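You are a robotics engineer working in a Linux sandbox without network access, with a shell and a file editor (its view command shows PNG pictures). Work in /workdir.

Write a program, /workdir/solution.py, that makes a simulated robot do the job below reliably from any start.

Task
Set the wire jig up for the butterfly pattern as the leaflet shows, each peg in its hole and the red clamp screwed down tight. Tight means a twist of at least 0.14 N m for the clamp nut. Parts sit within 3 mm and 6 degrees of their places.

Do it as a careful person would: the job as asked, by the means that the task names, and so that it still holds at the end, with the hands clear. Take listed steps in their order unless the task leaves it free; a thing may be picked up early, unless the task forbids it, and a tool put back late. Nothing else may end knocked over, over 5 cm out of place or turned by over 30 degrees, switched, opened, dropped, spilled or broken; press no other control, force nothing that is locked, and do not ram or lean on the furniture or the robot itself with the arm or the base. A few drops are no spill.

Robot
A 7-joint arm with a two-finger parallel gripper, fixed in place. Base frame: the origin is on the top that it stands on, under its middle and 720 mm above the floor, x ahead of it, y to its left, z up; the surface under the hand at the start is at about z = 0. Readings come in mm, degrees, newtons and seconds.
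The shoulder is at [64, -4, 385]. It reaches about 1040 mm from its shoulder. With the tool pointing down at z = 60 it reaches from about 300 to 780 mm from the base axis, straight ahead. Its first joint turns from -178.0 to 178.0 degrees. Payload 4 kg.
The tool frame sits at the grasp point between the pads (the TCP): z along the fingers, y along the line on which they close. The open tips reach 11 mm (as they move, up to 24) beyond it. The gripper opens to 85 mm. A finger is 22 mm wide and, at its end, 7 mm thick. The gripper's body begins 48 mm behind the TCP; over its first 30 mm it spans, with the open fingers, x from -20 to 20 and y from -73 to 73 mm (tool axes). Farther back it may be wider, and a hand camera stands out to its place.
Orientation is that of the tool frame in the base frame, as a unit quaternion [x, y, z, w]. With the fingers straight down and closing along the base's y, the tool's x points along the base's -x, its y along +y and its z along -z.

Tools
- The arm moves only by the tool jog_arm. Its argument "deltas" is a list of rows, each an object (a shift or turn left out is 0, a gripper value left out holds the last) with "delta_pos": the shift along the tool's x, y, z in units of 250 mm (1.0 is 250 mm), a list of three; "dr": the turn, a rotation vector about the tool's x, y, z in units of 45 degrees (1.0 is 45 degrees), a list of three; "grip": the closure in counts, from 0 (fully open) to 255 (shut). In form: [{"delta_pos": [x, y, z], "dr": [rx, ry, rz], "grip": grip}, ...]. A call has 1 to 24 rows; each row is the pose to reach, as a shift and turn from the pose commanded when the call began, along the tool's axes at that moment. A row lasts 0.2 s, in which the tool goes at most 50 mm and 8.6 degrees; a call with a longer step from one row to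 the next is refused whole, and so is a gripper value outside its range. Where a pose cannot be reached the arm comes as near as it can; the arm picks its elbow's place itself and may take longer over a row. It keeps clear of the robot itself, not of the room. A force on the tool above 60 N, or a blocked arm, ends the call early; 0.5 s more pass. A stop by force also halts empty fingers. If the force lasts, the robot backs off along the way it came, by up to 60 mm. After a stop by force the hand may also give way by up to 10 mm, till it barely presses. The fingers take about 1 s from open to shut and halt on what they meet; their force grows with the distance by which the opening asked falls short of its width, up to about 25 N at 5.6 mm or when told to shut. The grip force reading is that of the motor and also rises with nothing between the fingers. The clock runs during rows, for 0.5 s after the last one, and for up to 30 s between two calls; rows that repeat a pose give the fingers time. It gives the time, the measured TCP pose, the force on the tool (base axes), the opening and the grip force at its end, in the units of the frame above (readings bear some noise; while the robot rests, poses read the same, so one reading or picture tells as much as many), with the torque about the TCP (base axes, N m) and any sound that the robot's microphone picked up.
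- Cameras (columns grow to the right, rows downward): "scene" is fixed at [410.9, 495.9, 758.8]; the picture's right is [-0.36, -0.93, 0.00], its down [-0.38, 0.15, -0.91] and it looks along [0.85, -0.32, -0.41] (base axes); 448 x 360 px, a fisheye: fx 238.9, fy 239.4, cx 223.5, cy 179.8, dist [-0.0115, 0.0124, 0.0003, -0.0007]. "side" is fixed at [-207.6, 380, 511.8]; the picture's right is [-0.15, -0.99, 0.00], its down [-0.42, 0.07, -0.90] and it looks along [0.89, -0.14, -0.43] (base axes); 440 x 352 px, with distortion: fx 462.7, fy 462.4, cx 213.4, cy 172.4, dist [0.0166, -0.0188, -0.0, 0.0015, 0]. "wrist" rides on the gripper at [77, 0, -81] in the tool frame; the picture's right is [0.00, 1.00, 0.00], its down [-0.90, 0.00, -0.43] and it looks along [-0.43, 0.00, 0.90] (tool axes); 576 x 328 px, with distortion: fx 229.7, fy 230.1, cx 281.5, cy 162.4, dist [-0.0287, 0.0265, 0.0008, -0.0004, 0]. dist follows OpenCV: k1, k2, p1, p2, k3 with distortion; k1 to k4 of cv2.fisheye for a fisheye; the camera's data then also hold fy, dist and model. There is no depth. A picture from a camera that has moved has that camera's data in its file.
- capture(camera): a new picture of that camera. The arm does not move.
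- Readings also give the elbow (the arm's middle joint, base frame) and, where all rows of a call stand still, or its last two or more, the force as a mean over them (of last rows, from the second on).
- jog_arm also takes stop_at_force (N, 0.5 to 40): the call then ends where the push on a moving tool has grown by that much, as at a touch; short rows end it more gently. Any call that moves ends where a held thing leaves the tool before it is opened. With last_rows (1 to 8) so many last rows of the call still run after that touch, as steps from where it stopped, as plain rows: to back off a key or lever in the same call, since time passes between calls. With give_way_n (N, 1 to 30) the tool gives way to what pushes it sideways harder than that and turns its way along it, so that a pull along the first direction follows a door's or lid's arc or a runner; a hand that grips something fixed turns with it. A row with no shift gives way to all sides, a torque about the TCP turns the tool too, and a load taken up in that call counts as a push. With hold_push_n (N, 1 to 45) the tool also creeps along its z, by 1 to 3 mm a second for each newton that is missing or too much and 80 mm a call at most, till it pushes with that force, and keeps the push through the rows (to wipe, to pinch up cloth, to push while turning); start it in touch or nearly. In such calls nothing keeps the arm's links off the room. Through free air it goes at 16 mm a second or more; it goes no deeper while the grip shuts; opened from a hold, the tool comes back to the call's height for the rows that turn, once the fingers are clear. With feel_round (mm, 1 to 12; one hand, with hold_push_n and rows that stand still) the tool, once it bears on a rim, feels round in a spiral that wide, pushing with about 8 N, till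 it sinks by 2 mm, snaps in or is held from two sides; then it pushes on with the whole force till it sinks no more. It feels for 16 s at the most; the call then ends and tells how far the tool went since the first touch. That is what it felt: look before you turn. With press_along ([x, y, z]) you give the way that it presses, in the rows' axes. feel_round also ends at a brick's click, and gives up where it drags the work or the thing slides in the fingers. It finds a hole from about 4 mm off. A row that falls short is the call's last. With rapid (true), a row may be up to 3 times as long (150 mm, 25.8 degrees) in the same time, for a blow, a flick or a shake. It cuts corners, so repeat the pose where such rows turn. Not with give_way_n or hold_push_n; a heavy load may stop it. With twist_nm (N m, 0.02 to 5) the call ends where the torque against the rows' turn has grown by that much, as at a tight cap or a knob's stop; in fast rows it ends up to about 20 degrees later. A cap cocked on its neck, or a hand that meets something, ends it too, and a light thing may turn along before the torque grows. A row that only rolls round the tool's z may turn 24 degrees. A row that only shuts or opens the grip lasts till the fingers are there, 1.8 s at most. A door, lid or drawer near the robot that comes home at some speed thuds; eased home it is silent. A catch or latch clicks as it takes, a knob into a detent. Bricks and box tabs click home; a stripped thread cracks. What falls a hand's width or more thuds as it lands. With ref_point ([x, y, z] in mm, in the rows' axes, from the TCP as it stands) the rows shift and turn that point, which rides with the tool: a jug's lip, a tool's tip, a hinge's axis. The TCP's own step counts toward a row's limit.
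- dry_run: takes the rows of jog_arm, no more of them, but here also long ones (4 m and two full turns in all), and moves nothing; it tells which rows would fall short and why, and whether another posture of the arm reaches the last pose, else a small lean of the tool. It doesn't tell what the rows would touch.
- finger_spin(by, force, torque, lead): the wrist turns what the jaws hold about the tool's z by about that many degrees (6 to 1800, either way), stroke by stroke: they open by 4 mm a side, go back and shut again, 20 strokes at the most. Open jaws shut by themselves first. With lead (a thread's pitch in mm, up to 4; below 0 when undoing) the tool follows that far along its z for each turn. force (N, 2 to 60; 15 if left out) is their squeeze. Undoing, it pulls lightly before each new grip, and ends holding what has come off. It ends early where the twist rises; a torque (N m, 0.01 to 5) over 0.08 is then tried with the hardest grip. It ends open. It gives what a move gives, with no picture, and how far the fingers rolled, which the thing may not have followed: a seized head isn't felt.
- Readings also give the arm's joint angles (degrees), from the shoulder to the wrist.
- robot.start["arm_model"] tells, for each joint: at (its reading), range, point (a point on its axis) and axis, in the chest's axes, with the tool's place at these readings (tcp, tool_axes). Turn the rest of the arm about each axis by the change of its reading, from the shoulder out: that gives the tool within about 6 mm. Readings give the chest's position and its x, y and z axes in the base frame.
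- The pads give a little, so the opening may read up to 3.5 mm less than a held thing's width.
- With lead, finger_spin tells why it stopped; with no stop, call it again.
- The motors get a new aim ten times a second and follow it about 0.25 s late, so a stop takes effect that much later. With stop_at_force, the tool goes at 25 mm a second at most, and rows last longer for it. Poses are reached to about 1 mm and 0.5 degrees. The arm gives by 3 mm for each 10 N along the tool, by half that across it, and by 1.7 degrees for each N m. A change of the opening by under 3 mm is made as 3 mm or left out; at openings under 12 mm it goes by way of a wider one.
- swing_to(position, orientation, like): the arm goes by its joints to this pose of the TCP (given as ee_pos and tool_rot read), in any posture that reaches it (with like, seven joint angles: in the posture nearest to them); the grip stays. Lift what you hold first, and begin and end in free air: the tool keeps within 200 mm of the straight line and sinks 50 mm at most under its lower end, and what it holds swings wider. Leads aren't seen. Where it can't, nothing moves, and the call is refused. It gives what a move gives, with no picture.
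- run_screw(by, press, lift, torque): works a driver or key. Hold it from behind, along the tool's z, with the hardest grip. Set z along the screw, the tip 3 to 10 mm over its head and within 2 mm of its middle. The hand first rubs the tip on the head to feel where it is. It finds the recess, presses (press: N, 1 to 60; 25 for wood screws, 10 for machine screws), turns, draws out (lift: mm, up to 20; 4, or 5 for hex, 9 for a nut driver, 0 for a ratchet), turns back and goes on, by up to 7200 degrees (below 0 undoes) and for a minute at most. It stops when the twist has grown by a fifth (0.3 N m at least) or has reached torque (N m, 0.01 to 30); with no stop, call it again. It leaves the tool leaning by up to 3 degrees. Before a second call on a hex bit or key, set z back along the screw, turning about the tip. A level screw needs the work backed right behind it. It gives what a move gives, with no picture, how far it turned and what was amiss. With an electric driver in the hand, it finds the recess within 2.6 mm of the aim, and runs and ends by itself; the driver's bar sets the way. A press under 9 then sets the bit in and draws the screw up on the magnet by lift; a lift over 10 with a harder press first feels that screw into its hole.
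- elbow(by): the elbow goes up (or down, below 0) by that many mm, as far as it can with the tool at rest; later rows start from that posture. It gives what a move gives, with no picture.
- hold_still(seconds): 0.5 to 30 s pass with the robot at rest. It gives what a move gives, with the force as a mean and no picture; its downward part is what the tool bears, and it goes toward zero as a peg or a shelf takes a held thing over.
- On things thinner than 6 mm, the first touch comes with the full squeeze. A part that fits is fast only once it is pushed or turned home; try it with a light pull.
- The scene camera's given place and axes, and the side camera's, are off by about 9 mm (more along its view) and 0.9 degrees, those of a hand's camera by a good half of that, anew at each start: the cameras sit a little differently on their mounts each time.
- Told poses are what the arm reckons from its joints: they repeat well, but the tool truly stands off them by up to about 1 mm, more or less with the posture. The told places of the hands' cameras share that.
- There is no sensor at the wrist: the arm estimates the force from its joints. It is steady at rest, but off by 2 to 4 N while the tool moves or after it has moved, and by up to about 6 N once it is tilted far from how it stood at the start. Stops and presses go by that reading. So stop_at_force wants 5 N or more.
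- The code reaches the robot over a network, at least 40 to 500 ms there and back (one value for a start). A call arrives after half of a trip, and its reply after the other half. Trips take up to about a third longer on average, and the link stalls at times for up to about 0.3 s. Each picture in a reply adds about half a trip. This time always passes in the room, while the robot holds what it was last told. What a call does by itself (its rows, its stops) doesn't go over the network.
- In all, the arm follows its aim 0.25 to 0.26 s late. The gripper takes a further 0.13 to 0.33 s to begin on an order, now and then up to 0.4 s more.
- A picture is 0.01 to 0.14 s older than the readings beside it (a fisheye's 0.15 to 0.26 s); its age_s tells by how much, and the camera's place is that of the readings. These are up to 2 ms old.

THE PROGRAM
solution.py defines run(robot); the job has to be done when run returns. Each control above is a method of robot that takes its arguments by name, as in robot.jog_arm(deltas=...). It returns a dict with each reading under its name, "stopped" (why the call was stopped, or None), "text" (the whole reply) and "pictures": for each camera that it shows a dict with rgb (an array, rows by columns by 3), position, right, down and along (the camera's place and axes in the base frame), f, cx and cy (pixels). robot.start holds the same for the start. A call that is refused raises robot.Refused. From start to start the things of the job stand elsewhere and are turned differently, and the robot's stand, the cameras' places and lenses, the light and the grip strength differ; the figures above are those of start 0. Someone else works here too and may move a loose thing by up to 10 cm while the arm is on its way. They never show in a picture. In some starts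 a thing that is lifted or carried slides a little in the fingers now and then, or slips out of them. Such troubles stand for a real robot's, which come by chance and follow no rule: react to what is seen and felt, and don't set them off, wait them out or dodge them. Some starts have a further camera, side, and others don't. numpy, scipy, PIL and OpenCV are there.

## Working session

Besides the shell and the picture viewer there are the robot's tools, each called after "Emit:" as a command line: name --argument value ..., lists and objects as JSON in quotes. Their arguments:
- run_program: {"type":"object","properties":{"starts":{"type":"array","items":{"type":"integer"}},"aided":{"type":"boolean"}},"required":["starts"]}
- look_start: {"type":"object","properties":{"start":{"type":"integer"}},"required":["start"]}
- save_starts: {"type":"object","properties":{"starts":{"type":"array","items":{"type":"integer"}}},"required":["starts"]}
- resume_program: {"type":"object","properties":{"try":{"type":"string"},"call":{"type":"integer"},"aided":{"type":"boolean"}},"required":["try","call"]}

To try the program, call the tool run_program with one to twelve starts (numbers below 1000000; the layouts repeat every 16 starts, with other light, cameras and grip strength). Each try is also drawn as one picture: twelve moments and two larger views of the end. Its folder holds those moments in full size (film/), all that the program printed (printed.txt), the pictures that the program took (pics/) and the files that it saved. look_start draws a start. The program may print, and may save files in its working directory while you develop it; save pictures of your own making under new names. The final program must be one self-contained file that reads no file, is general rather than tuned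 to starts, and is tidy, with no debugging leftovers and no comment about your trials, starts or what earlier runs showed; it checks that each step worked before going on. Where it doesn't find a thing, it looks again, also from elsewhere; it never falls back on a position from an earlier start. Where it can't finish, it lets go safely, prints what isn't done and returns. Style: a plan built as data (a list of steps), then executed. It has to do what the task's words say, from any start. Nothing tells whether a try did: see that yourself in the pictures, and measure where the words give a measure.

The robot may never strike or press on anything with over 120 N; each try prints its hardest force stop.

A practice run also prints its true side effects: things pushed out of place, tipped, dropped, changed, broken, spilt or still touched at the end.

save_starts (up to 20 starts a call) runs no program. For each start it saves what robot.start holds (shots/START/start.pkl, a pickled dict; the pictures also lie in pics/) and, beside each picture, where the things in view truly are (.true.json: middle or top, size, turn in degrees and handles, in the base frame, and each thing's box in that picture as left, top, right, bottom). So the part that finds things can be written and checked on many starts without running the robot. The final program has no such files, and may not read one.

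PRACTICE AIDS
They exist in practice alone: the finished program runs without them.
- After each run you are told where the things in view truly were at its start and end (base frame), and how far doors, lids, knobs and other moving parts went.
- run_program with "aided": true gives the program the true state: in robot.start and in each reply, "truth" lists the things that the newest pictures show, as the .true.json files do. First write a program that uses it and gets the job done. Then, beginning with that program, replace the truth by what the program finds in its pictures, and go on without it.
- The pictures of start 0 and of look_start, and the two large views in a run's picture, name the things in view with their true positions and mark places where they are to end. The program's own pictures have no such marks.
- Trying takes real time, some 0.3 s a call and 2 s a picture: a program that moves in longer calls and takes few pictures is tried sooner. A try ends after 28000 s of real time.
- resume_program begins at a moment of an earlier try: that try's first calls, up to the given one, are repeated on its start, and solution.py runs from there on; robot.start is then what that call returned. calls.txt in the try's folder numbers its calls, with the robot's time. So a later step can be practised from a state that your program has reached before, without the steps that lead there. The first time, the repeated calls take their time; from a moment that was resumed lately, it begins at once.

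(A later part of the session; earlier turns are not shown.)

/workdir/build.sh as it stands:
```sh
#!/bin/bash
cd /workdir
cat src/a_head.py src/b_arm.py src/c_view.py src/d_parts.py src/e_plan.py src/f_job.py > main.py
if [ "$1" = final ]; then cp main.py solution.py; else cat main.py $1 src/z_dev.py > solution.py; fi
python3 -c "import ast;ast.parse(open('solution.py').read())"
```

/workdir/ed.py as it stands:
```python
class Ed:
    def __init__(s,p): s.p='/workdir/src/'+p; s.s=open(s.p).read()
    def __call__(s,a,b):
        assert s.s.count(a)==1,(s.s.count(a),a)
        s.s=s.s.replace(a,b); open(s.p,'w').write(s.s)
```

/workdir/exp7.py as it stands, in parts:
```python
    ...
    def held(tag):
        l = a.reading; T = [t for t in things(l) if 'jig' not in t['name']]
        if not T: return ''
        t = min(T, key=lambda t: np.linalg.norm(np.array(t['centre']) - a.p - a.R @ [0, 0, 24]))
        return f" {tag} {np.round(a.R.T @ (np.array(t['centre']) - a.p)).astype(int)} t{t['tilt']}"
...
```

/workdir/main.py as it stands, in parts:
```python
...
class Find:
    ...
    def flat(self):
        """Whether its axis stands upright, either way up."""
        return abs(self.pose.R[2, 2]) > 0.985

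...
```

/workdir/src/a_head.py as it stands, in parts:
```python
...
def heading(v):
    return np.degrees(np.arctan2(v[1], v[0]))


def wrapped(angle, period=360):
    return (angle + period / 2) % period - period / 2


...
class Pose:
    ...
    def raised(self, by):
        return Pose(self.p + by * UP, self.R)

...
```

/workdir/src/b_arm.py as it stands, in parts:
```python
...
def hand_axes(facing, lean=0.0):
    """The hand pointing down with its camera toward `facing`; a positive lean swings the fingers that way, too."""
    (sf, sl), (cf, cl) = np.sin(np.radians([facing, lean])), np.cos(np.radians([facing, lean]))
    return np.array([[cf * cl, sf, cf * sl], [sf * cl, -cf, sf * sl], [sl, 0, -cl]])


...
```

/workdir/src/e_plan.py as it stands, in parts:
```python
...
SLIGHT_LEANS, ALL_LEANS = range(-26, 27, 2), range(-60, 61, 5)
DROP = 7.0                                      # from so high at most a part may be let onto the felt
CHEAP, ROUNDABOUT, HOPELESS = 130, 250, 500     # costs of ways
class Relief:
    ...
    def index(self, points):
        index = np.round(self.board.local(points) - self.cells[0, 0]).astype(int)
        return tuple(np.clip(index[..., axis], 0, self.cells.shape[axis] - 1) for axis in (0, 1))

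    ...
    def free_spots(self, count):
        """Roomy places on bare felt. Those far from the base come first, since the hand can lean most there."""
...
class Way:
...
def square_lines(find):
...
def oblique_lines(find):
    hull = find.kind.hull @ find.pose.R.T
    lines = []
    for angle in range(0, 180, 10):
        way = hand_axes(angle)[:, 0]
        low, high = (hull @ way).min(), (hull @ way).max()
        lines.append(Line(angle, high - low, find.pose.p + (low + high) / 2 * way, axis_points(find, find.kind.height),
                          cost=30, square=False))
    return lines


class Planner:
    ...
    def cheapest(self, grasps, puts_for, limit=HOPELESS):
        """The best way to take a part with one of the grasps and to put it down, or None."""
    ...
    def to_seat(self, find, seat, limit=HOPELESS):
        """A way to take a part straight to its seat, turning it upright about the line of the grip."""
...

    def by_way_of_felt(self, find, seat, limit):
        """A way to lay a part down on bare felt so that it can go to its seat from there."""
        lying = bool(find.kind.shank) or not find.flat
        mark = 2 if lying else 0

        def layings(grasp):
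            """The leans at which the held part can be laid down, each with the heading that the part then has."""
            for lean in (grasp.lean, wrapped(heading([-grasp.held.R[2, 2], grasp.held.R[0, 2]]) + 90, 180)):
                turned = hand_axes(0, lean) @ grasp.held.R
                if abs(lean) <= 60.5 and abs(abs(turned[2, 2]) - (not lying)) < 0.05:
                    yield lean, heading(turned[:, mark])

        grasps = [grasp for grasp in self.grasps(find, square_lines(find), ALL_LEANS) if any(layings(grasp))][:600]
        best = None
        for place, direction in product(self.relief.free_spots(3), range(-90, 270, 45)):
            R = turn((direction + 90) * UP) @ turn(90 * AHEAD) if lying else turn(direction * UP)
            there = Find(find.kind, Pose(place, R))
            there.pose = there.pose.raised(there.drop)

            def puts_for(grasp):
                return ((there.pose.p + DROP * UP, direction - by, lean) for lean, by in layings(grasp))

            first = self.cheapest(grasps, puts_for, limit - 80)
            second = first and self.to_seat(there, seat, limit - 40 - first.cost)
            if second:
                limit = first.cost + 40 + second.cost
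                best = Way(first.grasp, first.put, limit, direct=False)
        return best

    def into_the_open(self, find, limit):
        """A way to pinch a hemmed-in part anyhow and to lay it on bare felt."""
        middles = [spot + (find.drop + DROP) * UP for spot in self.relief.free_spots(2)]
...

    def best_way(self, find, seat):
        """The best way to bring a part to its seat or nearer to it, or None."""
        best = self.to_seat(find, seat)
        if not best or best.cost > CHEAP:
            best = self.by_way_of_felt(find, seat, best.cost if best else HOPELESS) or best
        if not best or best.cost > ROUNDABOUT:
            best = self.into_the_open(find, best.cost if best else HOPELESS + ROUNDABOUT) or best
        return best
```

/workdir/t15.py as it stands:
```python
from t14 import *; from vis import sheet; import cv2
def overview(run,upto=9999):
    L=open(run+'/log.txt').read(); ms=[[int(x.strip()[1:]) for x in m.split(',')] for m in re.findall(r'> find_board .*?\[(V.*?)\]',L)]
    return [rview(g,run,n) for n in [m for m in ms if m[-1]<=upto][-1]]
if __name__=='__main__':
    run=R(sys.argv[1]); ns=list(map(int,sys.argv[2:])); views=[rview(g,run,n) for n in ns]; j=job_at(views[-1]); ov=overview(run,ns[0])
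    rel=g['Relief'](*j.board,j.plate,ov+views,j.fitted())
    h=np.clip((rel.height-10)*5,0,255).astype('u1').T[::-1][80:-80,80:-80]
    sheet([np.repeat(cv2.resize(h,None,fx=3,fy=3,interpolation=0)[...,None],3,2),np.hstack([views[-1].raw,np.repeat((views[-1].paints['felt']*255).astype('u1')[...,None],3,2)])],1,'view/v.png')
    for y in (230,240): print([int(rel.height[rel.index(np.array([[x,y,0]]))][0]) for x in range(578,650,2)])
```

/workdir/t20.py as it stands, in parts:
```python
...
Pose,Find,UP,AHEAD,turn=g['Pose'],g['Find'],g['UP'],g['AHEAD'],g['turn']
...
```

```bash
cd /workdir && python3 - <<'E'
from ed import Ed
e=Ed('e_plan.py')
s=e.s; a=s.index("    def by_way_of_felt"); b=s.index("    def best_way")
e(s[a:b],'''    def by_way_of_felt(self, find, seat, limit):
        """A way to lay a part down on bare felt so that it can go to its seat from there."""
        grasps = [grasp for grasp in self.grasps(find, square_lines(find), ALL_LEANS) if layings(find, grasp)][:600]
        best = None
        for spot, direction in product(self.relief.free_spots(3), range(-90, 270, 45)):
            R = turn((direction + 90) * UP) @ turn(90 * AHEAD) if laid_on_side(find) else turn(direction * UP)
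            there = Find(find.kind, Pose(spot, R))
            there.pose = there.pose.raised(there.drop)

            def puts_for(grasp):
                return ((there.pose.p + DROP * UP, direction - by, lean) for lean, by in layings(find, grasp))

            first = self.cheapest(grasps, puts_for, limit - 80)
            second = first and self.to_seat(there, seat, limit - 40 - first.cost)
            if second:
                limit = first.cost + 40 + second.cost
                best = Way(first.grasp, first.put, limit, direct=False)
        return best

    def into_the_open(self, find, limit):
        """A way to get hold of an awkward part anyhow and to lay it on bare felt."""
        middles = [spot + (find.drop + DROP) * UP for spot in self.relief.free_spots(2)]

        def puts_for(grasp):
            return product(middles, range(0, 360, 30), [lean for lean, _ in layings(find, grasp)])

        grasps = self.grasps(find, square_lines(find) + oblique_lines(find), ALL_LEANS)
        way = self.cheapest(grasps, puts_for, limit - ROUNDABOUT)
        return way and Way(way.grasp, way.put, way.cost + ROUNDABOUT, direct=False)

''')
e('''                          cost=30, square=False))
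    return lines
''','''                          cost=130 if find.flat else 30, square=False))
    return lines


def laid_on_side(find):
    """Whether a part is to lie on its side when it is laid on the felt, as a peg must, or else flat."""
    return bool(find.kind.shank) or not find.flat


def layings(find, grasp):
    """The leans at which a held part can be laid down, each with the part's heading from the hand's."""
    if not grasp.square:
        return [(grasp.lean, 0)]
    side = laid_on_side(find)
    leans = grasp.lean, wrapped(heading([-grasp.held.R[2, 2], grasp.held.R[0, 2]]) + 90, 180)
    turned = [(lean, hand_axes(0, lean) @ grasp.held.R) for lean in leans if abs(lean) <= 60.5]
    return [(lean, heading(R[:, 2 * side])) for lean, R in turned if abs(abs(R[2, 2]) - (not side)) < 0.05]
''')
E
./build.sh; sed -i "s/+('' if w.direct else f\" to/+('' if w.direct else f\" pl{np.degrees(np.arcsin(w.put.R[2,0])):.0f} to/" t20.py
(timeout 550 python3 t20.py 020_start17 wall,plate,rack,felt 18 1 > /tmp/a.txt 2>&1 & timeout 550 python3 t20.py 020_start19 wall,plate,rack,felt 18 3 > /tmp/b.txt 2>&1; wait); cat /tmp/a.txt; echo; cat /tmp/b.txt
```

```text
wall small p [106, 2] ax[0.0, 0.0, -1.0] 5s felt c333 g83 l-30 sp12+14 x-5 stinf pl60 to[123, 109]
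wall medium  [109, -3] ax[0.0, 0.0, -1.0] 5s felt c257 g54 l-30 sp18+14 x-5 stinf pl60 to[123, 109]
wall medium  [141, 17] ax[0.0, 0.0, -1.0] 5s felt c278 g96 l-40 sp18+14 x-3 st2 pl50 to[123, 109]
wall small p [-136, 45] ax[0.6, -0.8, 0.0] 3s felt c259 g113 l-10 sp12+5 x-13 st5 pl-10 to[255, -112]
plate small p [43, -7] ax[-0.8, -0.5, 0.0] 3s felt c275 g137 l-10 sp32+5 x-9 st0 pl-10 to[131, -103]
plate medium  [-11, -32] ax[0.0, 0.0, -1.0] 5s felt c254 g52 l-30 sp18+14 x-5 st0 pl60 to[123, 109]
plate clamp [8, 57] ax[0.0, 0.0, 1.0] 1s D c360 g355 l-2 sp18+5 x-4 st0
plate small p [-68, 48] ax[-0.1, 1.0, 0.0] 2s D c160 g118 l-60 sp12+5 x4 st0
felt small p [123, 15] ax[0.0, 0.0, -1.0] 5s felt c292 g81 l40 sp12+9 x-0 st0 pl-50 to[123, 109]
felt small p [-81, -82] ax[-0.8, 0.7, 0.0] 1s ANY c312 g58 l-10 sp30+14 x9 st2 pl-10 to[131, -103]

wall clamp [-124, 80] ax[0.0, 1.0, 0.0] 3s ANY c286 g34 l0 sp27+14 x0 st0 pl0 to[238, -97]
wall small p [134, 0] ax[-0.7, 0.7, 0.0] 0s D c129 g111 l45 sp12+9 x-3 st1
wall large p [-117, -3] ax[-0.7, -0.7, 0.0] 4s felt c219 g115 l-5 sp28+5 x12 st0 pl-5 to[124, 110]
wall medium  [113, 13] ax[-0.5, -0.8, 0.0] 4s felt c259 g146 l5 sp32+5 x10 st0 pl5 to[131, -103]
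plate small p [32, -14] ax[0.0, 0.0, -1.0] 5s felt c312 g40 l-45 sp12+14 x4 st0 pl45 to[255, -113]
plate medium  [-73, 76] ax[0.0, 0.0, -1.0] 6s felt c305 g28 l-35 sp18+14 x3 st0 pl55 to[255, -113]
rack small p [-234, -3] ax[0.0, 0.0, -1.0] 4s felt c304 g32 l-45 sp12+14 x4 st0 pl45 to[255, -113]
rack large p [-185, 75] ax[0.0, 0.0, -1.0] 5s felt c304 g32 l-45 sp28+14 x4 st0 pl45 to[255, -113]
felt small p [112, -64] ax[0.0, 0.0, -1.0] 5s felt c328 g50 l-35 sp12+14 x4 st0 pl55 to[255, -113]
felt clamp [86, -78] ax[0.0, -1.0, 0.0] 3s ANY c294 g42 l0 sp46+14 x0 st0 pl0 to[238, -97]
```

```bash
cd /workdir && grep -h "finger_spin" runs/*/log.txt | sed 's/.*\] //' | sed 's/[0-9.]\+/N/g' | sort | uniq -c; grep -h "finger_spin" runs/019_start10/log.txt | cut -c1-250; grep -h " STOP" runs/*/printed.txt | sed 's/.*STOP//; s/[0-9.]\+/N/g' | sort | uniq -c
```

```text
     40  {'fingers rolled': N}
      1 the grip shut on nothing {'fingers rolled': N}
    142 the jaws are shut, and hold nothing {'fingers rolled': N}
     36 the twist at the wrist rose to the torque asked for {'fingers rolled': N}
    . c419 t939.9 finger_spin 0 ['by', 'force', 'torque', 'lead'] [534.2, 240.0, 82.1] F[1.2, -1.1, 0.1] w32.5 g0.1 j[52, 60, 44, 90, -50, 51, -163]  {'fingers rolled': 920.0}
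    . c420 t1012.2 finger_spin 0 ['by', 'force', 'torque', 'lead'] [534.6, 240.2, 79.7] F[-0.1, -0.9, -2.4] w32.5 g0.1 j[52, 61, 45, 90, -50, 51, -164]  {'fingers rolled': 900.0}
    . c421 t1052.2 finger_spin 0 ['by', 'force', 'torque', 'lead'] [534.2, 239.7, 78.0] F[0.0, 0.2, 0.4] w32.5 g0.0 j[44, 56, 28, 89, -34, 44, -105] the twist at the wrist rose to the torque asked for {'fingers rolled': 322.0}
    . c422 t1064.3 finger_spin 0 ['by', 'force', 'torque', 'lead'] [534.3, 240.1, 78.0] F[1.0, -0.2, -0.7] w32.5 g0.1 j[44, 56, 29, 89, -34, 44, -106] the twist at the wrist rose to the torque asked for {'fingers rolled': 1.0}
    . c423 t1076.2 finger_spin 0 ['by', 'force', 'torque', 'lead'] [534.2, 240.3, 77.9] F[-0.2, -0.9, -1.4] w32.5 g0.0 j[44, 56, 29, 89, -34, 44, -107] the twist at the wrist rose to the torque asked for {'fingers rolled': 0.0}
      2  stopped in row N: the held thing left the tool; the commanded pose is now the me
      1  the grip shut on nothing
    142  the jaws are shut, and hold nothing
```

```bash
cd /workdir && cat build.sh && wc -l src/*.py && cat src/a_head.py src/b_arm.py
```

```text
#!/bin/bash
cd /workdir
cat src/a_head.py src/b_arm.py src/c_view.py src/d_parts.py src/e_plan.py src/f_job.py > main.py
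if [ "$1" = final ]; then cp main.py solution.py; else cat main.py $1 src/z_dev.py > solution.py; fi
python3 -c "import ast;ast.parse(open('solution.py').read())"
  155 src/a_head.py
  159 src/b_arm.py
  240 src/c_view.py
  214 src/d_parts.py
  250 src/e_plan.py
  464 src/f_job.py
   59 src/z_dev.py
 1541 total
"""Sets the wire jig up for the butterfly pattern: twelve pegs, the red clamp, and its nut screwed down tight.

The hand camera is calibrated on the plate's grid of holes. Each part is found by fitting its outline to pictures, taken
under a force guard, aimed at its place from a fresh picture of the plate, and checked in place before the next one.
A part that slips away is searched for, and turned upright if it lies on its side.

Lengths are in mm, angles in degrees. The plate's frame lies in the middle of the grid, on the plate's top, with y
toward the stud.
"""
from dataclasses import dataclass
from functools import cache, cached_property
from itertools import product

import cv2
import numpy as np
from scipy.optimize import least_squares
from scipy.spatial import cKDTree
from scipy.spatial.transform import Rotation


# ---------------------------------------------------------------------------------------------- the kit and the plan

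@dataclass(frozen=True)
class Kind:
    """A kind of part. Its frame lies in the middle of its body, with z up as it is fitted."""
    name: str
    paint: str
    length: float
    width: float
    height: float
    engaged: float          # a part that stops less than this above its seat has entered
    shank: float = 0.0
    bores: tuple = ()       # (place along x, radius)

    @property
    def round(self):
        return self.length == self.width

    @cached_property
    def hull(self):
        """Points that span its body and its shank."""
        rim = [(np.cos(a), np.sin(a)) for a in np.arange(16) * np.pi / 8] if self.round else product((1, -1), repeat=2)
        body = np.array([(x, y, z) for x, y in rim for z in (1, -1)]) * [self.length, self.width, self.height] / 2
        return np.r_[body, [[0, 0, -self.height / 2 - self.shank]]]


@dataclass(frozen=True)
class Step:
    action: str
    kind: Kind
    seat: tuple             # where the part's middle is to be, in the plate's frame

    def __str__(self):
        return f'{self.action} the {self.kind.name} at {self.seat[:2]}'


LARGE = Kind('large peg', 'white', 28, 28, 20, engaged=8, shank=12)
MEDIUM = Kind('medium peg', 'blue', 18, 18, 20, engaged=8, shank=12)
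SMALL = Kind('small peg', 'brass', 12, 12, 20, engaged=8, shank=12)
CLAMP = Kind('clamp', 'red', 48, 18, 10, engaged=3.5, bores=((-16, 2.65), (0, 3.75), (16, 2.65)))
NUT = Kind('clamp nut', 'brass', 22, 22, 12, engaged=2.5, bores=((0, 3.3),))
KINDS = (LARGE, MEDIUM, SMALL, CLAMP, NUT)
SHANK_RADIUS = 2.75

GRID, PITCH = (9, 6), 20.0
PLATE_MIDDLE, PLATE_HALF = (0, 14), (100, 84)
STUD, STUD_TOP, THREAD = (0, 81), 21.0, 1.0
RACK, REST, FELT, TABLE = -2.0, -12.0, -16.0, -40.0     # heights of what a part may lie on, from the plate's top
TIGHT, SNUG = 0.165, 0.22                               # N m: the twist that must be felt, and that of the last pull

PLAN = [
    *(Step('fit', LARGE, (x, y, 10)) for x, y in [(60, -30), (-60, -30)]),
    *(Step('fit', MEDIUM, (x, y, 10)) for x, y in [(40, 50), (0, 30), (0, -10), (-40, 50)]),
    *(Step('fit', SMALL, (x, y, 10)) for x, y in [(80, 10), (40, 10), (20, -50), (-20, -50), (-40, 10), (-80, 10)]),
    Step('fit', CLAMP, (*STUD, 5)),
    Step('fit', NUT, (*STUD, 22)),
    Step('tighten', NUT, (*STUD, 16)),
]


class Stuck(Exception):
    """The job cannot go on."""


# ---------------------------------------------------------------------------------------------------------- geometry

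AHEAD, LEFT, UP = np.eye(3)


def unit(v):
    return v / max(np.linalg.norm(v), 1e-9)


def turn(vector):
    return Rotation.from_rotvec(vector, degrees=True).as_matrix()


def turn_of(matrix):
    return Rotation.from_matrix(matrix).as_rotvec(degrees=True)


def heading(v):
    return np.degrees(np.arctan2(v[1], v[0]))


def wrapped(angle, period=360):
    return (angle + period / 2) % period - period / 2


def apart(a, b):
    """The level distance between points."""
    return np.linalg.norm(np.subtract(a, b)[..., :2], axis=-1)


def flat_grid(half_x, half_y, spacing):
    """Points on a level grid about the origin, as an array (columns, rows, 3)."""
    x, y = (spacing * np.arange(-int(half / spacing), int(half / spacing) + 1) for half in (half_x, half_y))
    return np.stack(np.broadcast_arrays(x[:, None], y, 0.0), axis=-1)


class Pose:
    """A frame: its origin p and its axes R (columns)."""

    def __init__(self, p, R):
        self.p, self.R = np.asarray(p, float), R

    def place(self, local):
        return np.asarray(local, float) @ self.R.T + self.p

    def local(self, points):
        return (np.asarray(points, float) - self.p) @ self.R

    def times(self, other):
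        return Pose(self.place(other.p), self.R @ other.R)

    def inverse(self):
        return Pose(-self.p @ self.R, self.R.T)

    def changed(self, change):
        return Pose(self.place(change[:3]), self.R @ turn(change[3:]))

    def offset_to(self, other):
        """The change, a shift and a turn in this frame, that leads to another."""
        return np.r_[self.local(other.p), turn_of(self.R.T @ other.R)]

    def raised(self, by):
        return Pose(self.p + by * UP, self.R)

    def levelled(self, height):
        return Pose([*self.p[:2], height], turn(heading(self.R[:, 0]) * UP))

    def flipped(self):
        return Pose(self.p, self.R @ turn(180 * AHEAD))


# ----------------------------------------------------------------------------------------------------------- the arm

FINGER_HALF = 11.0


def hand_axes(facing, lean=0.0):
    """The hand pointing down with its camera toward `facing`; a positive lean swings the fingers that way, too."""
    (sf, sl), (cf, cl) = np.sin(np.radians([facing, lean])), np.cos(np.radians([facing, lean]))
    return np.array([[cf * cl, sf, cf * sl], [sf * cl, -cf, sf * sl], [sl, 0, -cl]])


def finger_reach(opening):
    """How far the fingertips stand beyond the TCP; they swing on links."""
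    return 24 - 57 + np.sqrt(57 ** 2 - (opening / 2 - 5) ** 2)


def grip_counts(opening):
    return int(np.interp(opening, [0, 8, 17.8, 28, 38.1, 52.1, 85], [255, 230, 200, 170, 140, 100, 0]))


@cache
def hand_points(opening):
    """Points on the fingers, the gripper's body, the camera and the wrist, in the tool frame."""
    tip, gap = finger_reach(opening), opening / 2
    backs = np.r_[0:24:3, 24:48:5]
    halves, thicknesses = (np.interp(backs, (0, 7, 14, 22, 32, 45), sizes)
                           for sizes in ((11, 11, 11, 11, 14, 20), (7, 8, 11, 14, 22, 30)))
    slices = [(tip - back, (-half, half), (gap, gap + thick)) for back, half, thick in zip(backs, halves, thicknesses)]
    slices += [(z, (-20, 20), (0, min(opening // 2 + 45, 73))) for z in (-36, -48, -63, -78)]
    slices += [(z, (-40, 40), (0, 36)) for z in (-85, -110, -200)]
    slices += [(z, xs, (0, 14)) for z, xs in ((-75, (-65, -35)), (-76, (66, 89)), (-98, (45, 99)))]
    slices += [(-140, (40, 70), (0, 45))]
    return np.array([[x, side * y, z] for z, xs, ys in slices for side in (1, -1)
                     for x in np.linspace(*xs, 5) for y in np.linspace(*ys, 2 if ys[0] else ys[1] // 12 + 2)])


class Arm:
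    """Moves the hand between poses in the base frame, and knows in which of them the arm is at ease."""

    def __init__(self, robot):
        self.robot = robot
        model = robot.start['arm_model']
        joints = np.array(model['point']) + robot.start['chest position']
        self.shoulder = np.array([*joints[0, :2], joints[1, 2]])
        self.upper_arm = np.linalg.norm(joints[3] - joints[1])
        self.forearm = np.linalg.norm(joints[5] - joints[3])
        self.wrist = np.linalg.norm(np.subtract(model['tcp'], model['point'][5]))
        self.mounts = []
        self.adopt(robot.start)

    def adopt(self, reading):
        self.reading = reading
        self.pose = self.measured

    @property
    def measured(self):
        return Pose(self.reading['ee_pos'], Rotation.from_quat(self.reading['tool_rot']).as_matrix())

    @property
    def opening(self):
        return self.reading['grip_width']

    def bearing(self, point):
        return heading(point - self.shoulder)

    def forearm_axes(self, wrist):
        """The forearm's axes with the wrist at a point and the elbow up."""
        reach = wrist - self.shoulder
        span = np.linalg.norm(reach)
        cosine = (self.forearm ** 2 + span ** 2 - self.upper_arm ** 2) / (2 * self.forearm * span)
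        return hand_axes(heading(reach), 90 + np.degrees(np.arcsin(reach[2] / span) - np.arccos(max(-1, min(cosine, 1)))))

    def stance(self, pose):
        """A pose as the wrist's place and its joints' angles: swing, bend and roll."""
        wrist = pose.p - self.wrist * pose.R[:, 2]
        R = self.forearm_axes(wrist).T @ pose.R
        return np.array([*wrist, heading(-R[:, 2]), np.degrees(np.arccos(min(R[2, 2], 1))), heading(R[2])])

    def pose_in(self, stance):
        wrist, (swing, bend, roll) = stance[:3], stance[3:]
        R = self.forearm_axes(wrist) @ turn(swing * UP) @ turn(-bend * LEFT) @ turn(-roll * UP)
        return Pose(wrist + self.wrist * R[:, 2], R)

    def strain(self, pose):
        """How far the wrist is from ease in a pose; endless where a joint comes near its limit."""
        *wrist, swing, bend, roll = self.stance(pose)
        reached = 290 < np.linalg.norm(wrist - self.shoulder) < self.upper_arm + self.forearm - 18
        if not reached or abs(swing) > 135 or abs(roll) > 155 or not 7 < bend < 108:
            return np.inf
        return max(0, 20 - bend, bend - 100) + max(0, abs(swing) - 115, abs(roll) - 135) / 2

    def path(self, start, end, stride=40):
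        """Poses from start to end, one to a row: straight, or in a wide turn with the wrist's joints going evenly."""
        a, b = self.stance(start), self.stance(end)
        roll = self.reading['joint angles'][6]
        if abs(roll) > 120 and abs(a[5] - roll) > 180:
            a[5] += np.copysign(360, roll)
        change = start.offset_to(end)
        count = 1
        while True:
            poses = [start.changed(share * change) if np.linalg.norm(change[3:]) < 20 else self.pose_in(a + share * (b - a))
                     for share in np.linspace(0, 1, count + 1)]
            steps = np.reshape([u.offset_to(v) for u, v in zip(poses, poses[1:])], (-1, 2, 3))
            longest = np.max(np.linalg.norm(steps, axis=2) / [stride, 8])
            if longest < 1:
                return poses[1:]
            count = int(count * longest) + 1

    def move(self, *stops, opening=None, stride=40, settle=0, **options):
        """Goes through the poses. Gives the reason if the robot stopped short."""
        ends = [self.pose, *stops]
        poses = [pose for start, end in zip(ends, stops) for pose in self.path(start, end, stride)]
        poses += [ends[-1]] * settle
        grip = {} if opening is None else {'grip': grip_counts(opening)}
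        for first in range(0, len(poses), 24):
            offsets = [self.pose.offset_to(pose) for pose in poses[first:first + 24]]
            rows = [{'delta_pos': (o[:3] / 250).tolist(), 'dr': (o[3:] / 45).tolist(), **grip} for o in offsets]
            self.reading = self.robot.jog_arm(deltas=rows, **options)
            self.pose = poses[first + len(rows) - 1]
            if self.reading['stopped'] or np.linalg.norm(self.measured.p - self.pose.p) > 4:
                self.adopt(self.reading)
                return self.reading['stopped'] or 'it fell short'
        return None

    def grip(self, opening):
        self.move(opening=opening, settle=1)

    def feel_for_hole(self, radius):
        """Presses down and feels round. Tells whether the held part ended up caught."""
        self.move(settle=3, hold_push_n=10, feel_round=radius, press_along=(-self.pose.R[2]).tolist())
        self.adopt(self.reading)
        caught = 'held from two sides' in (self.reading['stopped'] or '')
        if not self.reading['stopped']:
            self.regain_aim()
        return caught

    def regain_aim(self):
        """Makes the commanded pose the measured one again after the robot has steered by itself."""
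        self.adopt(self.robot.swing_to(position=(self.measured.p + 0.5 * UP).tolist(),
                                       orientation=self.reading['tool_rot'], like=self.reading['joint angles']))

    def raise_elbow(self):
        if abs(self.reading['joint angles'][2]) > 28:
            self.adopt(self.robot.elbow(by=300))

    def picture(self):
        """A picture at rest. Its camera's place is steadier than the readings, so the hand's pose is taken from it."""
        picture = self.robot.capture(camera='wrist')['pictures']['wrist']
        camera = told_camera(picture)
        self.mounts.append(self.measured.inverse().times(camera))
        self.pose = camera.times(self.mount.inverse())
        return picture

    @property
    def mount(self):
        return Pose(np.mean([mount.p for mount in self.mounts], axis=0),
                    Rotation.from_matrix([mount.R for mount in self.mounts]).mean().as_matrix())
```

```bash
cd /workdir && cat src/f_job.py
```

```text
# ----------------------------------------------------------------------------------------------------------- the job

SEARCH_HEIGHT = 340.0
SEARCH_PLACES = [(480, 180), (400, 180), (570, 180), (480, 330), (480, 30), (380, 330), (380, 30)]
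CALIBRATION_LOOKS = [(0, 10, 250), (80, 0, 210), (0, -18, 240), (-80, 0, 210), (-80, 22, 230), (60, 18, 230)]
SURVEY_LOOKS = [(-200, 0, 5, 260), (0, 0, 5, 260), (200, 0, 5, 260), (200, 70, -10, 230), (0, 70, -10, 230), (-200, 70, -10, 230)]
HEADROOM = 33.0         # what moves sideways stays this far above the plate
TOUCH = 7.0             # N


class Job:
    def __init__(self, robot):
        self.robot, self.arm = robot, Arm(robot)
        self.mount_error, self.cast = np.zeros(6), np.ones(3)
        self.plate = self.board = self.relief = None
        self.surveyed = None    # the plate's frame when the overview was taken
        self.overview = []
        self.loose = []         # parts seen and not yet fitted, in the order in which to take them
        self.done = []          # steps
        self.failed = []        # poses of the hand at grasps that came to nothing
        self.load = None        # (kind, grasp) while a part is in the hand

    # moving and looking

    def body_points(self, opening):
        """Points on the hand and on what it holds, in the tool frame."""
        points = hand_points(round(opening))
        if self.load:
            kind, grasp = self.load
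            points = np.r_[points, grasp.held.place(kind.hull)]
        return points

    def lift_needed(self, poses, opening):
        """By how much the poses have to be raised to pass over everything on the board and over the leaflet."""
        body = self.body_points(opening)
        points = np.concatenate([pose.place(body) for pose in poses])
        top = self.plate.p[2] + HEADROOM
        if self.relief:
            top = np.maximum(top, self.relief.leaflet(points))
        return max(0.0, np.max(top - points[:, 2]))

    def over(self, pose, opening):
        return pose.raised(self.lift_needed([pose], opening))

    def travel(self, goal, opening=None):
        """Goes to a pose in free air, rising first if need be. Gives the reason if the robot stopped short."""
        arm = self.arm
        widest, stride = max(arm.opening, opening or 0), 20 if self.load else 40
        start = self.over(arm.pose, arm.opening)
        if start.p[2] > arm.pose.p[2] + 3:
            stopped = arm.move(start)
            if stopped:
                return stopped
        lift = self.lift_needed(arm.path(arm.pose, goal), widest)
        stops = [arm.pose.raised(lift), goal.raised(lift), goal] if lift > 4 else [goal]
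        stopped = arm.move(*stops, opening=opening, stride=stride, settle=2)
        if stopped and not self.load:
            arm.raise_elbow()
            stopped = arm.move(goal.raised(lift), goal, opening=opening, settle=2)
        return stopped

    def view(self):
        picture = self.arm.picture()
        gap = self.arm.opening
        tips = self.arm.pose.place([[FINGER_HALF, side * gap / 2, finger_reach(gap)] for side in (1, -1)])
        return View(picture, tips, self.mount_error, self.cast)

    def look(self, point, twist=0, lean=0, distance=190):
        """A view of a point with the camera `twist` from straight outward, from as near the wish as is possible."""
        camera = self.arm.mount.changed(self.mount_error)
        sight = camera.place(distance * unit(np.array([0, -0.12, 1])))
        opening = None if self.load else 85
        options = product(range(-120, 121, 15), range(-30, 41, 5), (0, 40, 80))
        for by, tilt, back in sorted(options, key=lambda o: abs(o[0] - twist) + 2 * abs(o[1] - lean) + o[2]):
            R = hand_axes(self.arm.bearing(point) + by, tilt)
            hand = Pose(point - R @ (sight + back * camera.R[:, 2]), R)
            if not self.arm.strain(hand) and not self.lift_needed([hand], opening or self.arm.opening):
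                self.travel(hand, opening)
                break
        return self.view()

    def look_round(self, point, distance=190, twists=(-75, 75, 0)):
        return [self.look(point, twist, -5, distance) for twist in twists]

    # the plate and the board

    def search_plate(self):
        """Looks over the bench from above until the whole plate shows."""
        arm = self.arm
        arm.move(arm.pose.raised(max(0, SEARCH_HEIGHT - arm.pose.p[2])))
        for twist, place in product((0, 50), SEARCH_PLACES):
            arm.move(Pose([*place, SEARCH_HEIGHT], hand_axes(twist, 10)), opening=None if self.load else 85, settle=2)
            arm.raise_elbow()
            plate = find_plate(self.view(), self.plate.p[2] if self.plate else -TABLE)
            if plate:
                self.plate = plate.levelled(self.plate.p[2] if self.plate else plate.p[2])
                return
        raise Stuck('the plate was not found')

    def calibrate(self):
        for _ in range(3):
            self.search_plate()
            sightings = []
            for twist, lean, distance in CALIBRATION_LOOKS:
                square_on = wrapped(heading(self.plate.R[:, 0]) - self.arm.bearing(self.plate.p), 90)
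                view = self.look(self.plate.p, twist + square_on, lean, distance)
                plate = find_plate(view, self.plate.p[2])
                if plate:
                    sightings.append((view, plate))
                    self.plate = plate.levelled(plate.p[2])
            if len(sightings) >= 4:
                mount_error, plate, misfit = calibrate(sightings)
                if misfit < 1.8:
                    self.mount_error, self.cast = mount_error, colour_cast(sightings)
                    self.plate = plate.levelled(plate.p[2])
                    return
        raise Stuck('the camera could not be calibrated on the plate')

    def track_plate(self, view):
        """Updates the plate's place from a view. Gives its frame as seen there, or None if the view does not tell."""
        seen = follow_plate(view, self.plate) or find_plate(view, self.plate.p[2])
        if seen:
            self.plate = seen.levelled(self.plate.p[2])
        return seen

    def find_plate_again(self):
        for twist, distance in ((0, 260), (60, 300)):
            if self.track_plate(self.look(self.plate.p, twist, 10, distance)):
                return
        self.search_plate()
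        self.track_plate(self.look(self.plate.p, 0, 10, 260))

    def seat(self, step):
        return Pose(self.plate.place(step.seat), self.plate.R)

    def fitted(self):
        return [Find(step.kind, self.seat(step)) for step in self.done]

    def planner(self, find, views=()):
        others = [part for part in self.loose if part.credible and apart(part.pose.p, find.pose.p) > 15]
        self.relief = Relief(*self.board, self.plate, [*self.overview, *views], others + self.fitted())
        return Planner(self.arm, self.relief, self.failed)

    # finding parts

    def racked(self, find):
        """Whether a find is a peg that stands in a rack."""
        local = self.plate.local(find.pose.p)
        return bool(find.kind.shank and find.pose.R[2, 2] > 0.9 and abs(local[2] - find.drop - RACK) < 3.5
                    and np.any(np.abs(local[:2] - PLATE_MIDDLE) > PLATE_HALF))

    def unclaimed(self, kind, places):
        """Whether a part at each of the places would be another than the fitted parts of its colour."""
        return np.all([apart(places, part.pose.p) > 0.45 * (part.kind.width + kind.width)
                       for part in self.fitted() if part.kind.paint == kind.paint], axis=0)

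    def search(self, views, kinds, around, radius):
        """The parts of these kinds that the views show near a point, but for those that are fitted."""
        board, half = self.board
        cells = Pose([*around[:2], self.plate.p[2]], board.R).place(flat_grid(radius, min(radius, 280), 2).reshape(-1, 3))
        cells = cells[board.local(cells)[:, 1] > -half[1] - 25]
        off_plate = np.max(np.abs(self.plate.local(cells)[:, :2] - PLATE_MIDDLE) - PLATE_HALF, axis=1)
        off_board = np.max(np.abs(board.local(cells)[:, :2]) - half, axis=1)
        beside_plate = (off_plate > 0) & (off_board < 8)
        finds = []
        for kind in kinds:
            floors = {0: off_plate < 4, RACK: beside_plate, FELT: beside_plate, TABLE: off_board > 0,
                      REST: beside_plate & (not kind.shank)}
            for (floor, where), (rise, orientations) in product(floors.items(), resting_ways(kind)):
                places = cells[where] + (floor + rise) * UP
                places = places[self.unclaimed(kind, places) & (paint_seen(views, kind.paint, places, 7) > 0.3)]
                finds += [refined(views, find) for find in spot(views, kind, places, orientations, 7) if find.score > 0.2]
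        for find in finds:
            find.score += 0.06 * self.racked(find)
        return [find for find in distinct(finds) if find.credible and self.unclaimed(find.kind, find.pose.p)]

    def wanted(self, kind):
        return sum(step.action == 'fit' and step.kind == kind and step not in self.done for step in PLAN)

    def survey(self, twist=0):
        """Looks over the whole board and lists the parts that are still to be fitted, strays first."""
        self.find_plate_again()
        middle = self.board[0].levelled(self.plate.p[2]) if self.board else self.plate
        self.overview = [self.look(middle.place([x, 0, 0]), twist + by, lean, distance)
                         for x, by, lean, distance in SURVEY_LOOKS]
        self.board, self.surveyed = find_board(self.overview, self.plate), self.plate
        kinds = [kind for kind in KINDS if self.wanted(kind)]
        finds = self.search(self.overview, kinds, self.board[0].p, self.board[1][0] + 100)
        self.loose = []
        for kind in kinds:
            same = [find for find in finds if find.kind == kind]
            likely, spare = same[:self.wanted(kind)], same[self.wanted(kind):][:2]
            self.loose += sorted(likely, key=lambda f: (self.racked(f), -self.plate.local(f.pose.p)[0]))
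            self.loose += [Find(kind, find.pose) for find in spare]
        self.relief = Relief(*self.board, self.plate, self.overview, [])

    def settled(self, views, find):
        """Works out a find's height, its tilt and the end that its shank is at, from close views."""
        kind = find.kind
        find = refined(views, find, free_height=True)
        leaning = propped(views, find)
        if leaning:
            find = leaning
        else:
            local = self.plate.local(find.pose.p)
            floors = [0] if np.all(np.abs(local[:2] - PLATE_MIDDLE) < PLATE_HALF) else [RACK, FELT, TABLE]
            rises = [find.drop, find.drop + kind.shank * find.flat]
            error = min((floor + rise - local[2] for floor, rise in product(floors, rises)), key=abs)
            if abs(error) < 2.5:
                find = refined(views, Find(kind, find.pose.raised(error)))
        if kind.shank and find.flat:
            find.pose = Pose(find.pose.p, turn(180 * stands_on_head(views, kind, find.pose) * AHEAD))
        elif kind.shank:
            find.pose = max(find.pose, find.pose.flipped(), key=lambda pose: shank_likeness(views, kind, pose))
        return find

    def examine(self, kind, point):
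        """Looks closely round a point. Gives the likeliest part of a kind there (or None), and the views."""
        for _ in range(2):
            views = self.look_round(point)
            self.track_plate(views[-1])
            rivals = [other for other in KINDS if other.paint == kind.paint and self.wanted(other)]
            finds = [find for find in self.search(views, rivals, point, 150)
                     if find.kind == kind and apart(find.pose.p, point) < 125]
            if not finds:
                return None, views
            find = max(finds, key=lambda f: f.score - apart(f.pose.p, point) / 1000 - 0.4 * self.racked(f))
            if apart(find.pose.p, point) < 60 or self.racked(find):
                break
            point = find.pose.p
        return self.settled(views, find), views

    def next_part(self, kind, attempt):
        """The next part of a kind to take (or None), and close views of it if it is not in a rack."""
        if not any(find.kind == kind for find in self.loose) or apart(self.plate.p, self.surveyed.p) > 10:
            self.survey(twist=(0, 45, -45)[attempt % 3])
        hint = next((find for find in self.loose if find.kind == kind), None)
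        if not hint:
            return None, []
        find, views = (hint, []) if self.racked(hint) else self.examine(kind, hint.pose.p)
        self.loose.remove(hint)
        if find:
            self.loose = [other for other in self.loose if apart(other.pose.p, find.pose.p) > 12]
        return find, views

    def note_missing(self, kind, point):
        """Makes the next search for a part of this kind begin at a point."""
        self.loose.insert(0, Find(kind, Pose([*point[:2], self.plate.p[2]], turn(90 * AHEAD))))

    # handling parts

    def holding(self):
        return -3.8 < self.arm.opening - self.load[1].span < 2 and self.arm.reading['gripper_force'] > 10

    def let_go(self, gap=10):
        """Opens the fingers and rises from what they held."""
        arm, span = self.arm, self.load[1].span if self.load else self.arm.opening
        self.load = None
        arm.grip(min(span + gap, 85))
        arm.move(self.over(arm.pose.raised(25), arm.opening))

    def lower(self, goal, beyond=0.0):
        """Comes down on a pose from above till it touches something. Gives how far above the pose it stopped."""
        arm = self.arm
        arm.move(Pose([*goal.p[:2], arm.pose.p[2]], goal.R), goal.raised(-beyond),
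                 stride=4, settle=1, stop_at_force=TOUCH)
        return arm.measured.p[2] - goal.p[2]

    def take(self, find, grasp):
        """Takes a part and lifts it clear. Tells whether it is in the hand."""
        arm, kind = self.arm, find.kind
        hover = self.over(grasp.hand.raised(45), grasp.opening)
        if self.travel(hover, grasp.opening):
            return False
        if abs(grasp.lean) < 30:
            earlier, find = find, spot_near([self.view()], kind, find.pose, 3)
            if not find.credible and find.score < 0.75 * earlier.score:
                return False
        hand = find.pose.times(grasp.held.inverse())
        if self.lower(hand) > 5 or apart(arm.measured.p, hand.p) > 2.5:
            return False
        if arm.reading['stopped']:
            arm.move(arm.pose.raised(0.8), settle=1)
        arm.grip(0)
        self.load = kind, grasp
        if not grasp.square:
            grasp.span = max(arm.opening, 2 * SHANK_RADIUS)
        grasp.held = Pose([*hand.p[:2], arm.pose.p[2]], hand.R).inverse().times(find.pose)
        if not self.holding():
            return False
        stopped = arm.move(arm.pose.raised(16), stride=8) or arm.move(self.over(arm.pose, grasp.span))
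        return not stopped and self.holding()

    def aim(self, step, held, axes):
        """Brings the hand over a seat. Gives the hand's pose with the part seated, from a fresh view, or None."""
        turned = self.plate.R.T @ axes
        for attempt in range(3):
            R = self.plate.R @ turned
            goal = Pose(self.seat(step).p - R @ held, R)
            if self.travel(self.over(goal.raised(40), self.arm.opening)) or self.load and not self.holding():
                return None
            seen = self.track_plate(self.view())
            if seen or attempt:
                R = self.plate.R @ turned
                fresh = Pose((seen or self.plate).place(step.seat) - R @ held, R)
                if apart(fresh.p, goal.p) < 8:
                    return fresh
            else:
                self.find_plate_again()
        return None

    def insert(self, step, put):
        """Sets the held part into its seat, feeling for it if it does not go in at once."""
        arm, (kind, grasp) = self.arm, self.load
        for radius in (1.5, 4, 5, 7):
            goal = self.aim(step, grasp.held.p, put.R)
            if not goal:
                return
            short = first = self.lower(goal, beyond=4)
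            caught = False
            for _ in range(2):
                if short < kind.engaged or not self.holding():
                    return
                before, caught = short, arm.feel_for_hole(radius) or caught
                short = arm.pose.p[2] - goal.p[2]
                if short > before - 2:
                    break
            if caught or short < max(kind.engaged, first - 3.5) or not self.holding():
                return

    def set_down(self):
        """Lowers whatever is still in the hand until it rests, and lets go."""
        if self.load and self.holding():
            self.lower(self.arm.pose.raised(self.plate.p[2] + TABLE - self.arm.pose.p[2]))
        self.let_go()

    def sits(self, step, views):
        """Whether views from several sides show a step's part in its seat, the right way up."""
        kind, seat = step.kind, self.seat(step)
        find = spot_near(views, kind, seat, 4.5, free_height=True)
        if kind.shank:
            beside_hole = spot_near(views, kind, seat.raised(kind.shank), 15)
            if beside_hole.score > find.score or stands_on_head(views, kind, find.pose):
                return False
        off = seat.local(find.pose.p)
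        askew = 0 if kind.round else wrapped(heading(find.pose.R[:, 0]) - heading(seat.R[:, 0]), 180)
        return find.credible and np.hypot(*off[:2]) < 2 and abs(off[2]) < 2.3 and abs(askew) < 4

    def check(self, step):
        """Looks whether a step's part is in its seat, and once more from other sides if it does not seem so."""
        for twists in ((60, -20), (-75, 75, 0)):
            views = self.look_round(self.seat(step).p, twists=twists)
            if not [view for view in views if self.track_plate(view)]:
                self.find_plate_again()
            if self.sits(step, views):
                return True
        return False

    # the actions of the plan

    def fit(self, step):
        arm, kind = self.arm, step.kind
        for attempt in range(14):
            arm.raise_elbow()
            find, views = self.next_part(kind, attempt)
            if not find:
                continue
            way = self.planner(find, views).best_way(find, self.seat(step))
            if not way:
                print(f'No way to grip the {kind.name} where it lies.')
                continue
            grasp, put = way.grasp, way.put
            if not self.take(find, grasp):
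                print(f'The {kind.name} did not come up in the hand.')
                self.failed.append(grasp.hand)
                self.set_down()
            elif way.direct:
                self.insert(step, put)
                if apart(arm.pose.p, self.seat(step).p) > 35 or arm.pose.p[2] > put.p[2] + 25:
                    print(f'The {kind.name} did not reach its place.')
                    self.set_down()
                else:
                    self.let_go()
                    if self.check(step):
                        return
                    print(f'The {kind.name} does not sit in its place.')
            else:
                print(f'Laying the {kind.name} on the felt for a better grip.')
                self.travel(self.over(put, grasp.span))
                self.set_down()
            self.note_missing(kind, arm.pose.place(grasp.held.p))
        raise Stuck(f'the {kind.name} could not be fitted')

    def spin(self, by, torque):
        """Screws the nut on. Gives how far the fingers rolled, and whether the twist rose to the torque."""
        reading = self.robot.finger_spin(by=by, force=15, torque=torque, lead=THREAD)
        self.arm.adopt(reading)
        return reading.get('fingers rolled', by), 'rose to the torque' in (reading['stopped'] or '')

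    def tighten(self, step):
        arm, kind = self.arm, step.kind
        started = PLAN[PLAN.index(step) - 1]
        gap = started.seat[2] - step.seat[2]
        for _ in range(4):
            arm.grip(kind.width + 12)
            depth = finger_reach(kind.width) - kind.height / 2 + 3
            goal = self.aim(step, depth * UP, hand_axes(arm.bearing(self.seat(step).p)))
            if goal and abs(self.lower(goal.raised(gap))) < 3:
                left, tight = 360 * (gap + 2) / THREAD, False
                while left > 20 and not tight:
                    rolled, rose = self.spin(min(left, 1080), TIGHT)
                    left -= max(abs(rolled), 20)
                    if rose:
                        self.spin(30, SNUG)
                        tight = self.spin(90, TIGHT)[1]
                arm.regain_aim()
                self.let_go(gap=3)
                if tight and self.check(step):
                    return
            print('The nut is not down tight yet.')
            nut = spot_near(self.look_round(self.seat(step).p), kind, self.seat(step).raised(gap / 2), 6, True)
            gap = float(np.clip(nut.pose.p[2] - self.seat(step).p[2], 0, started.seat[2] - step.seat[2]))
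            if not nut.credible or apart(nut.pose.p, self.seat(step).p) > 3:
                self.done.remove(started)
                self.note_missing(kind, self.seat(step).p)
                self.carry_out(started)
                gap = started.seat[2] - step.seat[2]
        raise Stuck('the nut could not be screwed down tight')

    def carry_out(self, step):
        getattr(self, step.action)(step)
        self.done.append(step)
        print(f'Done: {step}.')

    def inspect(self):
        """Looks over the finished jig, and fits again any peg that has left its hole."""
        views = self.look_round(self.plate.p, 230)
        self.track_plate(views[-1])
        for step in PLAN:
            if step.kind.shank and not self.sits(step, views) and not self.check(step):
                self.done.remove(step)
                self.note_missing(step.kind, self.seat(step).p)
                self.carry_out(step)

    def withdraw(self):
        if self.load:
            self.set_down()
        if self.plate:
            self.arm.move(self.over(self.arm.pose.raised(40), self.arm.opening))


def run(robot):
    job = Job(robot)
    try:
        job.calibrate()
        job.survey()
        for step in PLAN:
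            job.carry_out(step)
        job.inspect()
    except (Stuck, robot.Refused) as trouble:
        print(f'Stopping: {trouble}')
    job.withdraw()
    left = [str(step) for step in PLAN if step not in job.done]
    print('Not done: ' + '; '.join(left) if left else 'The butterfly pattern is set up and the clamp is tight.')
```

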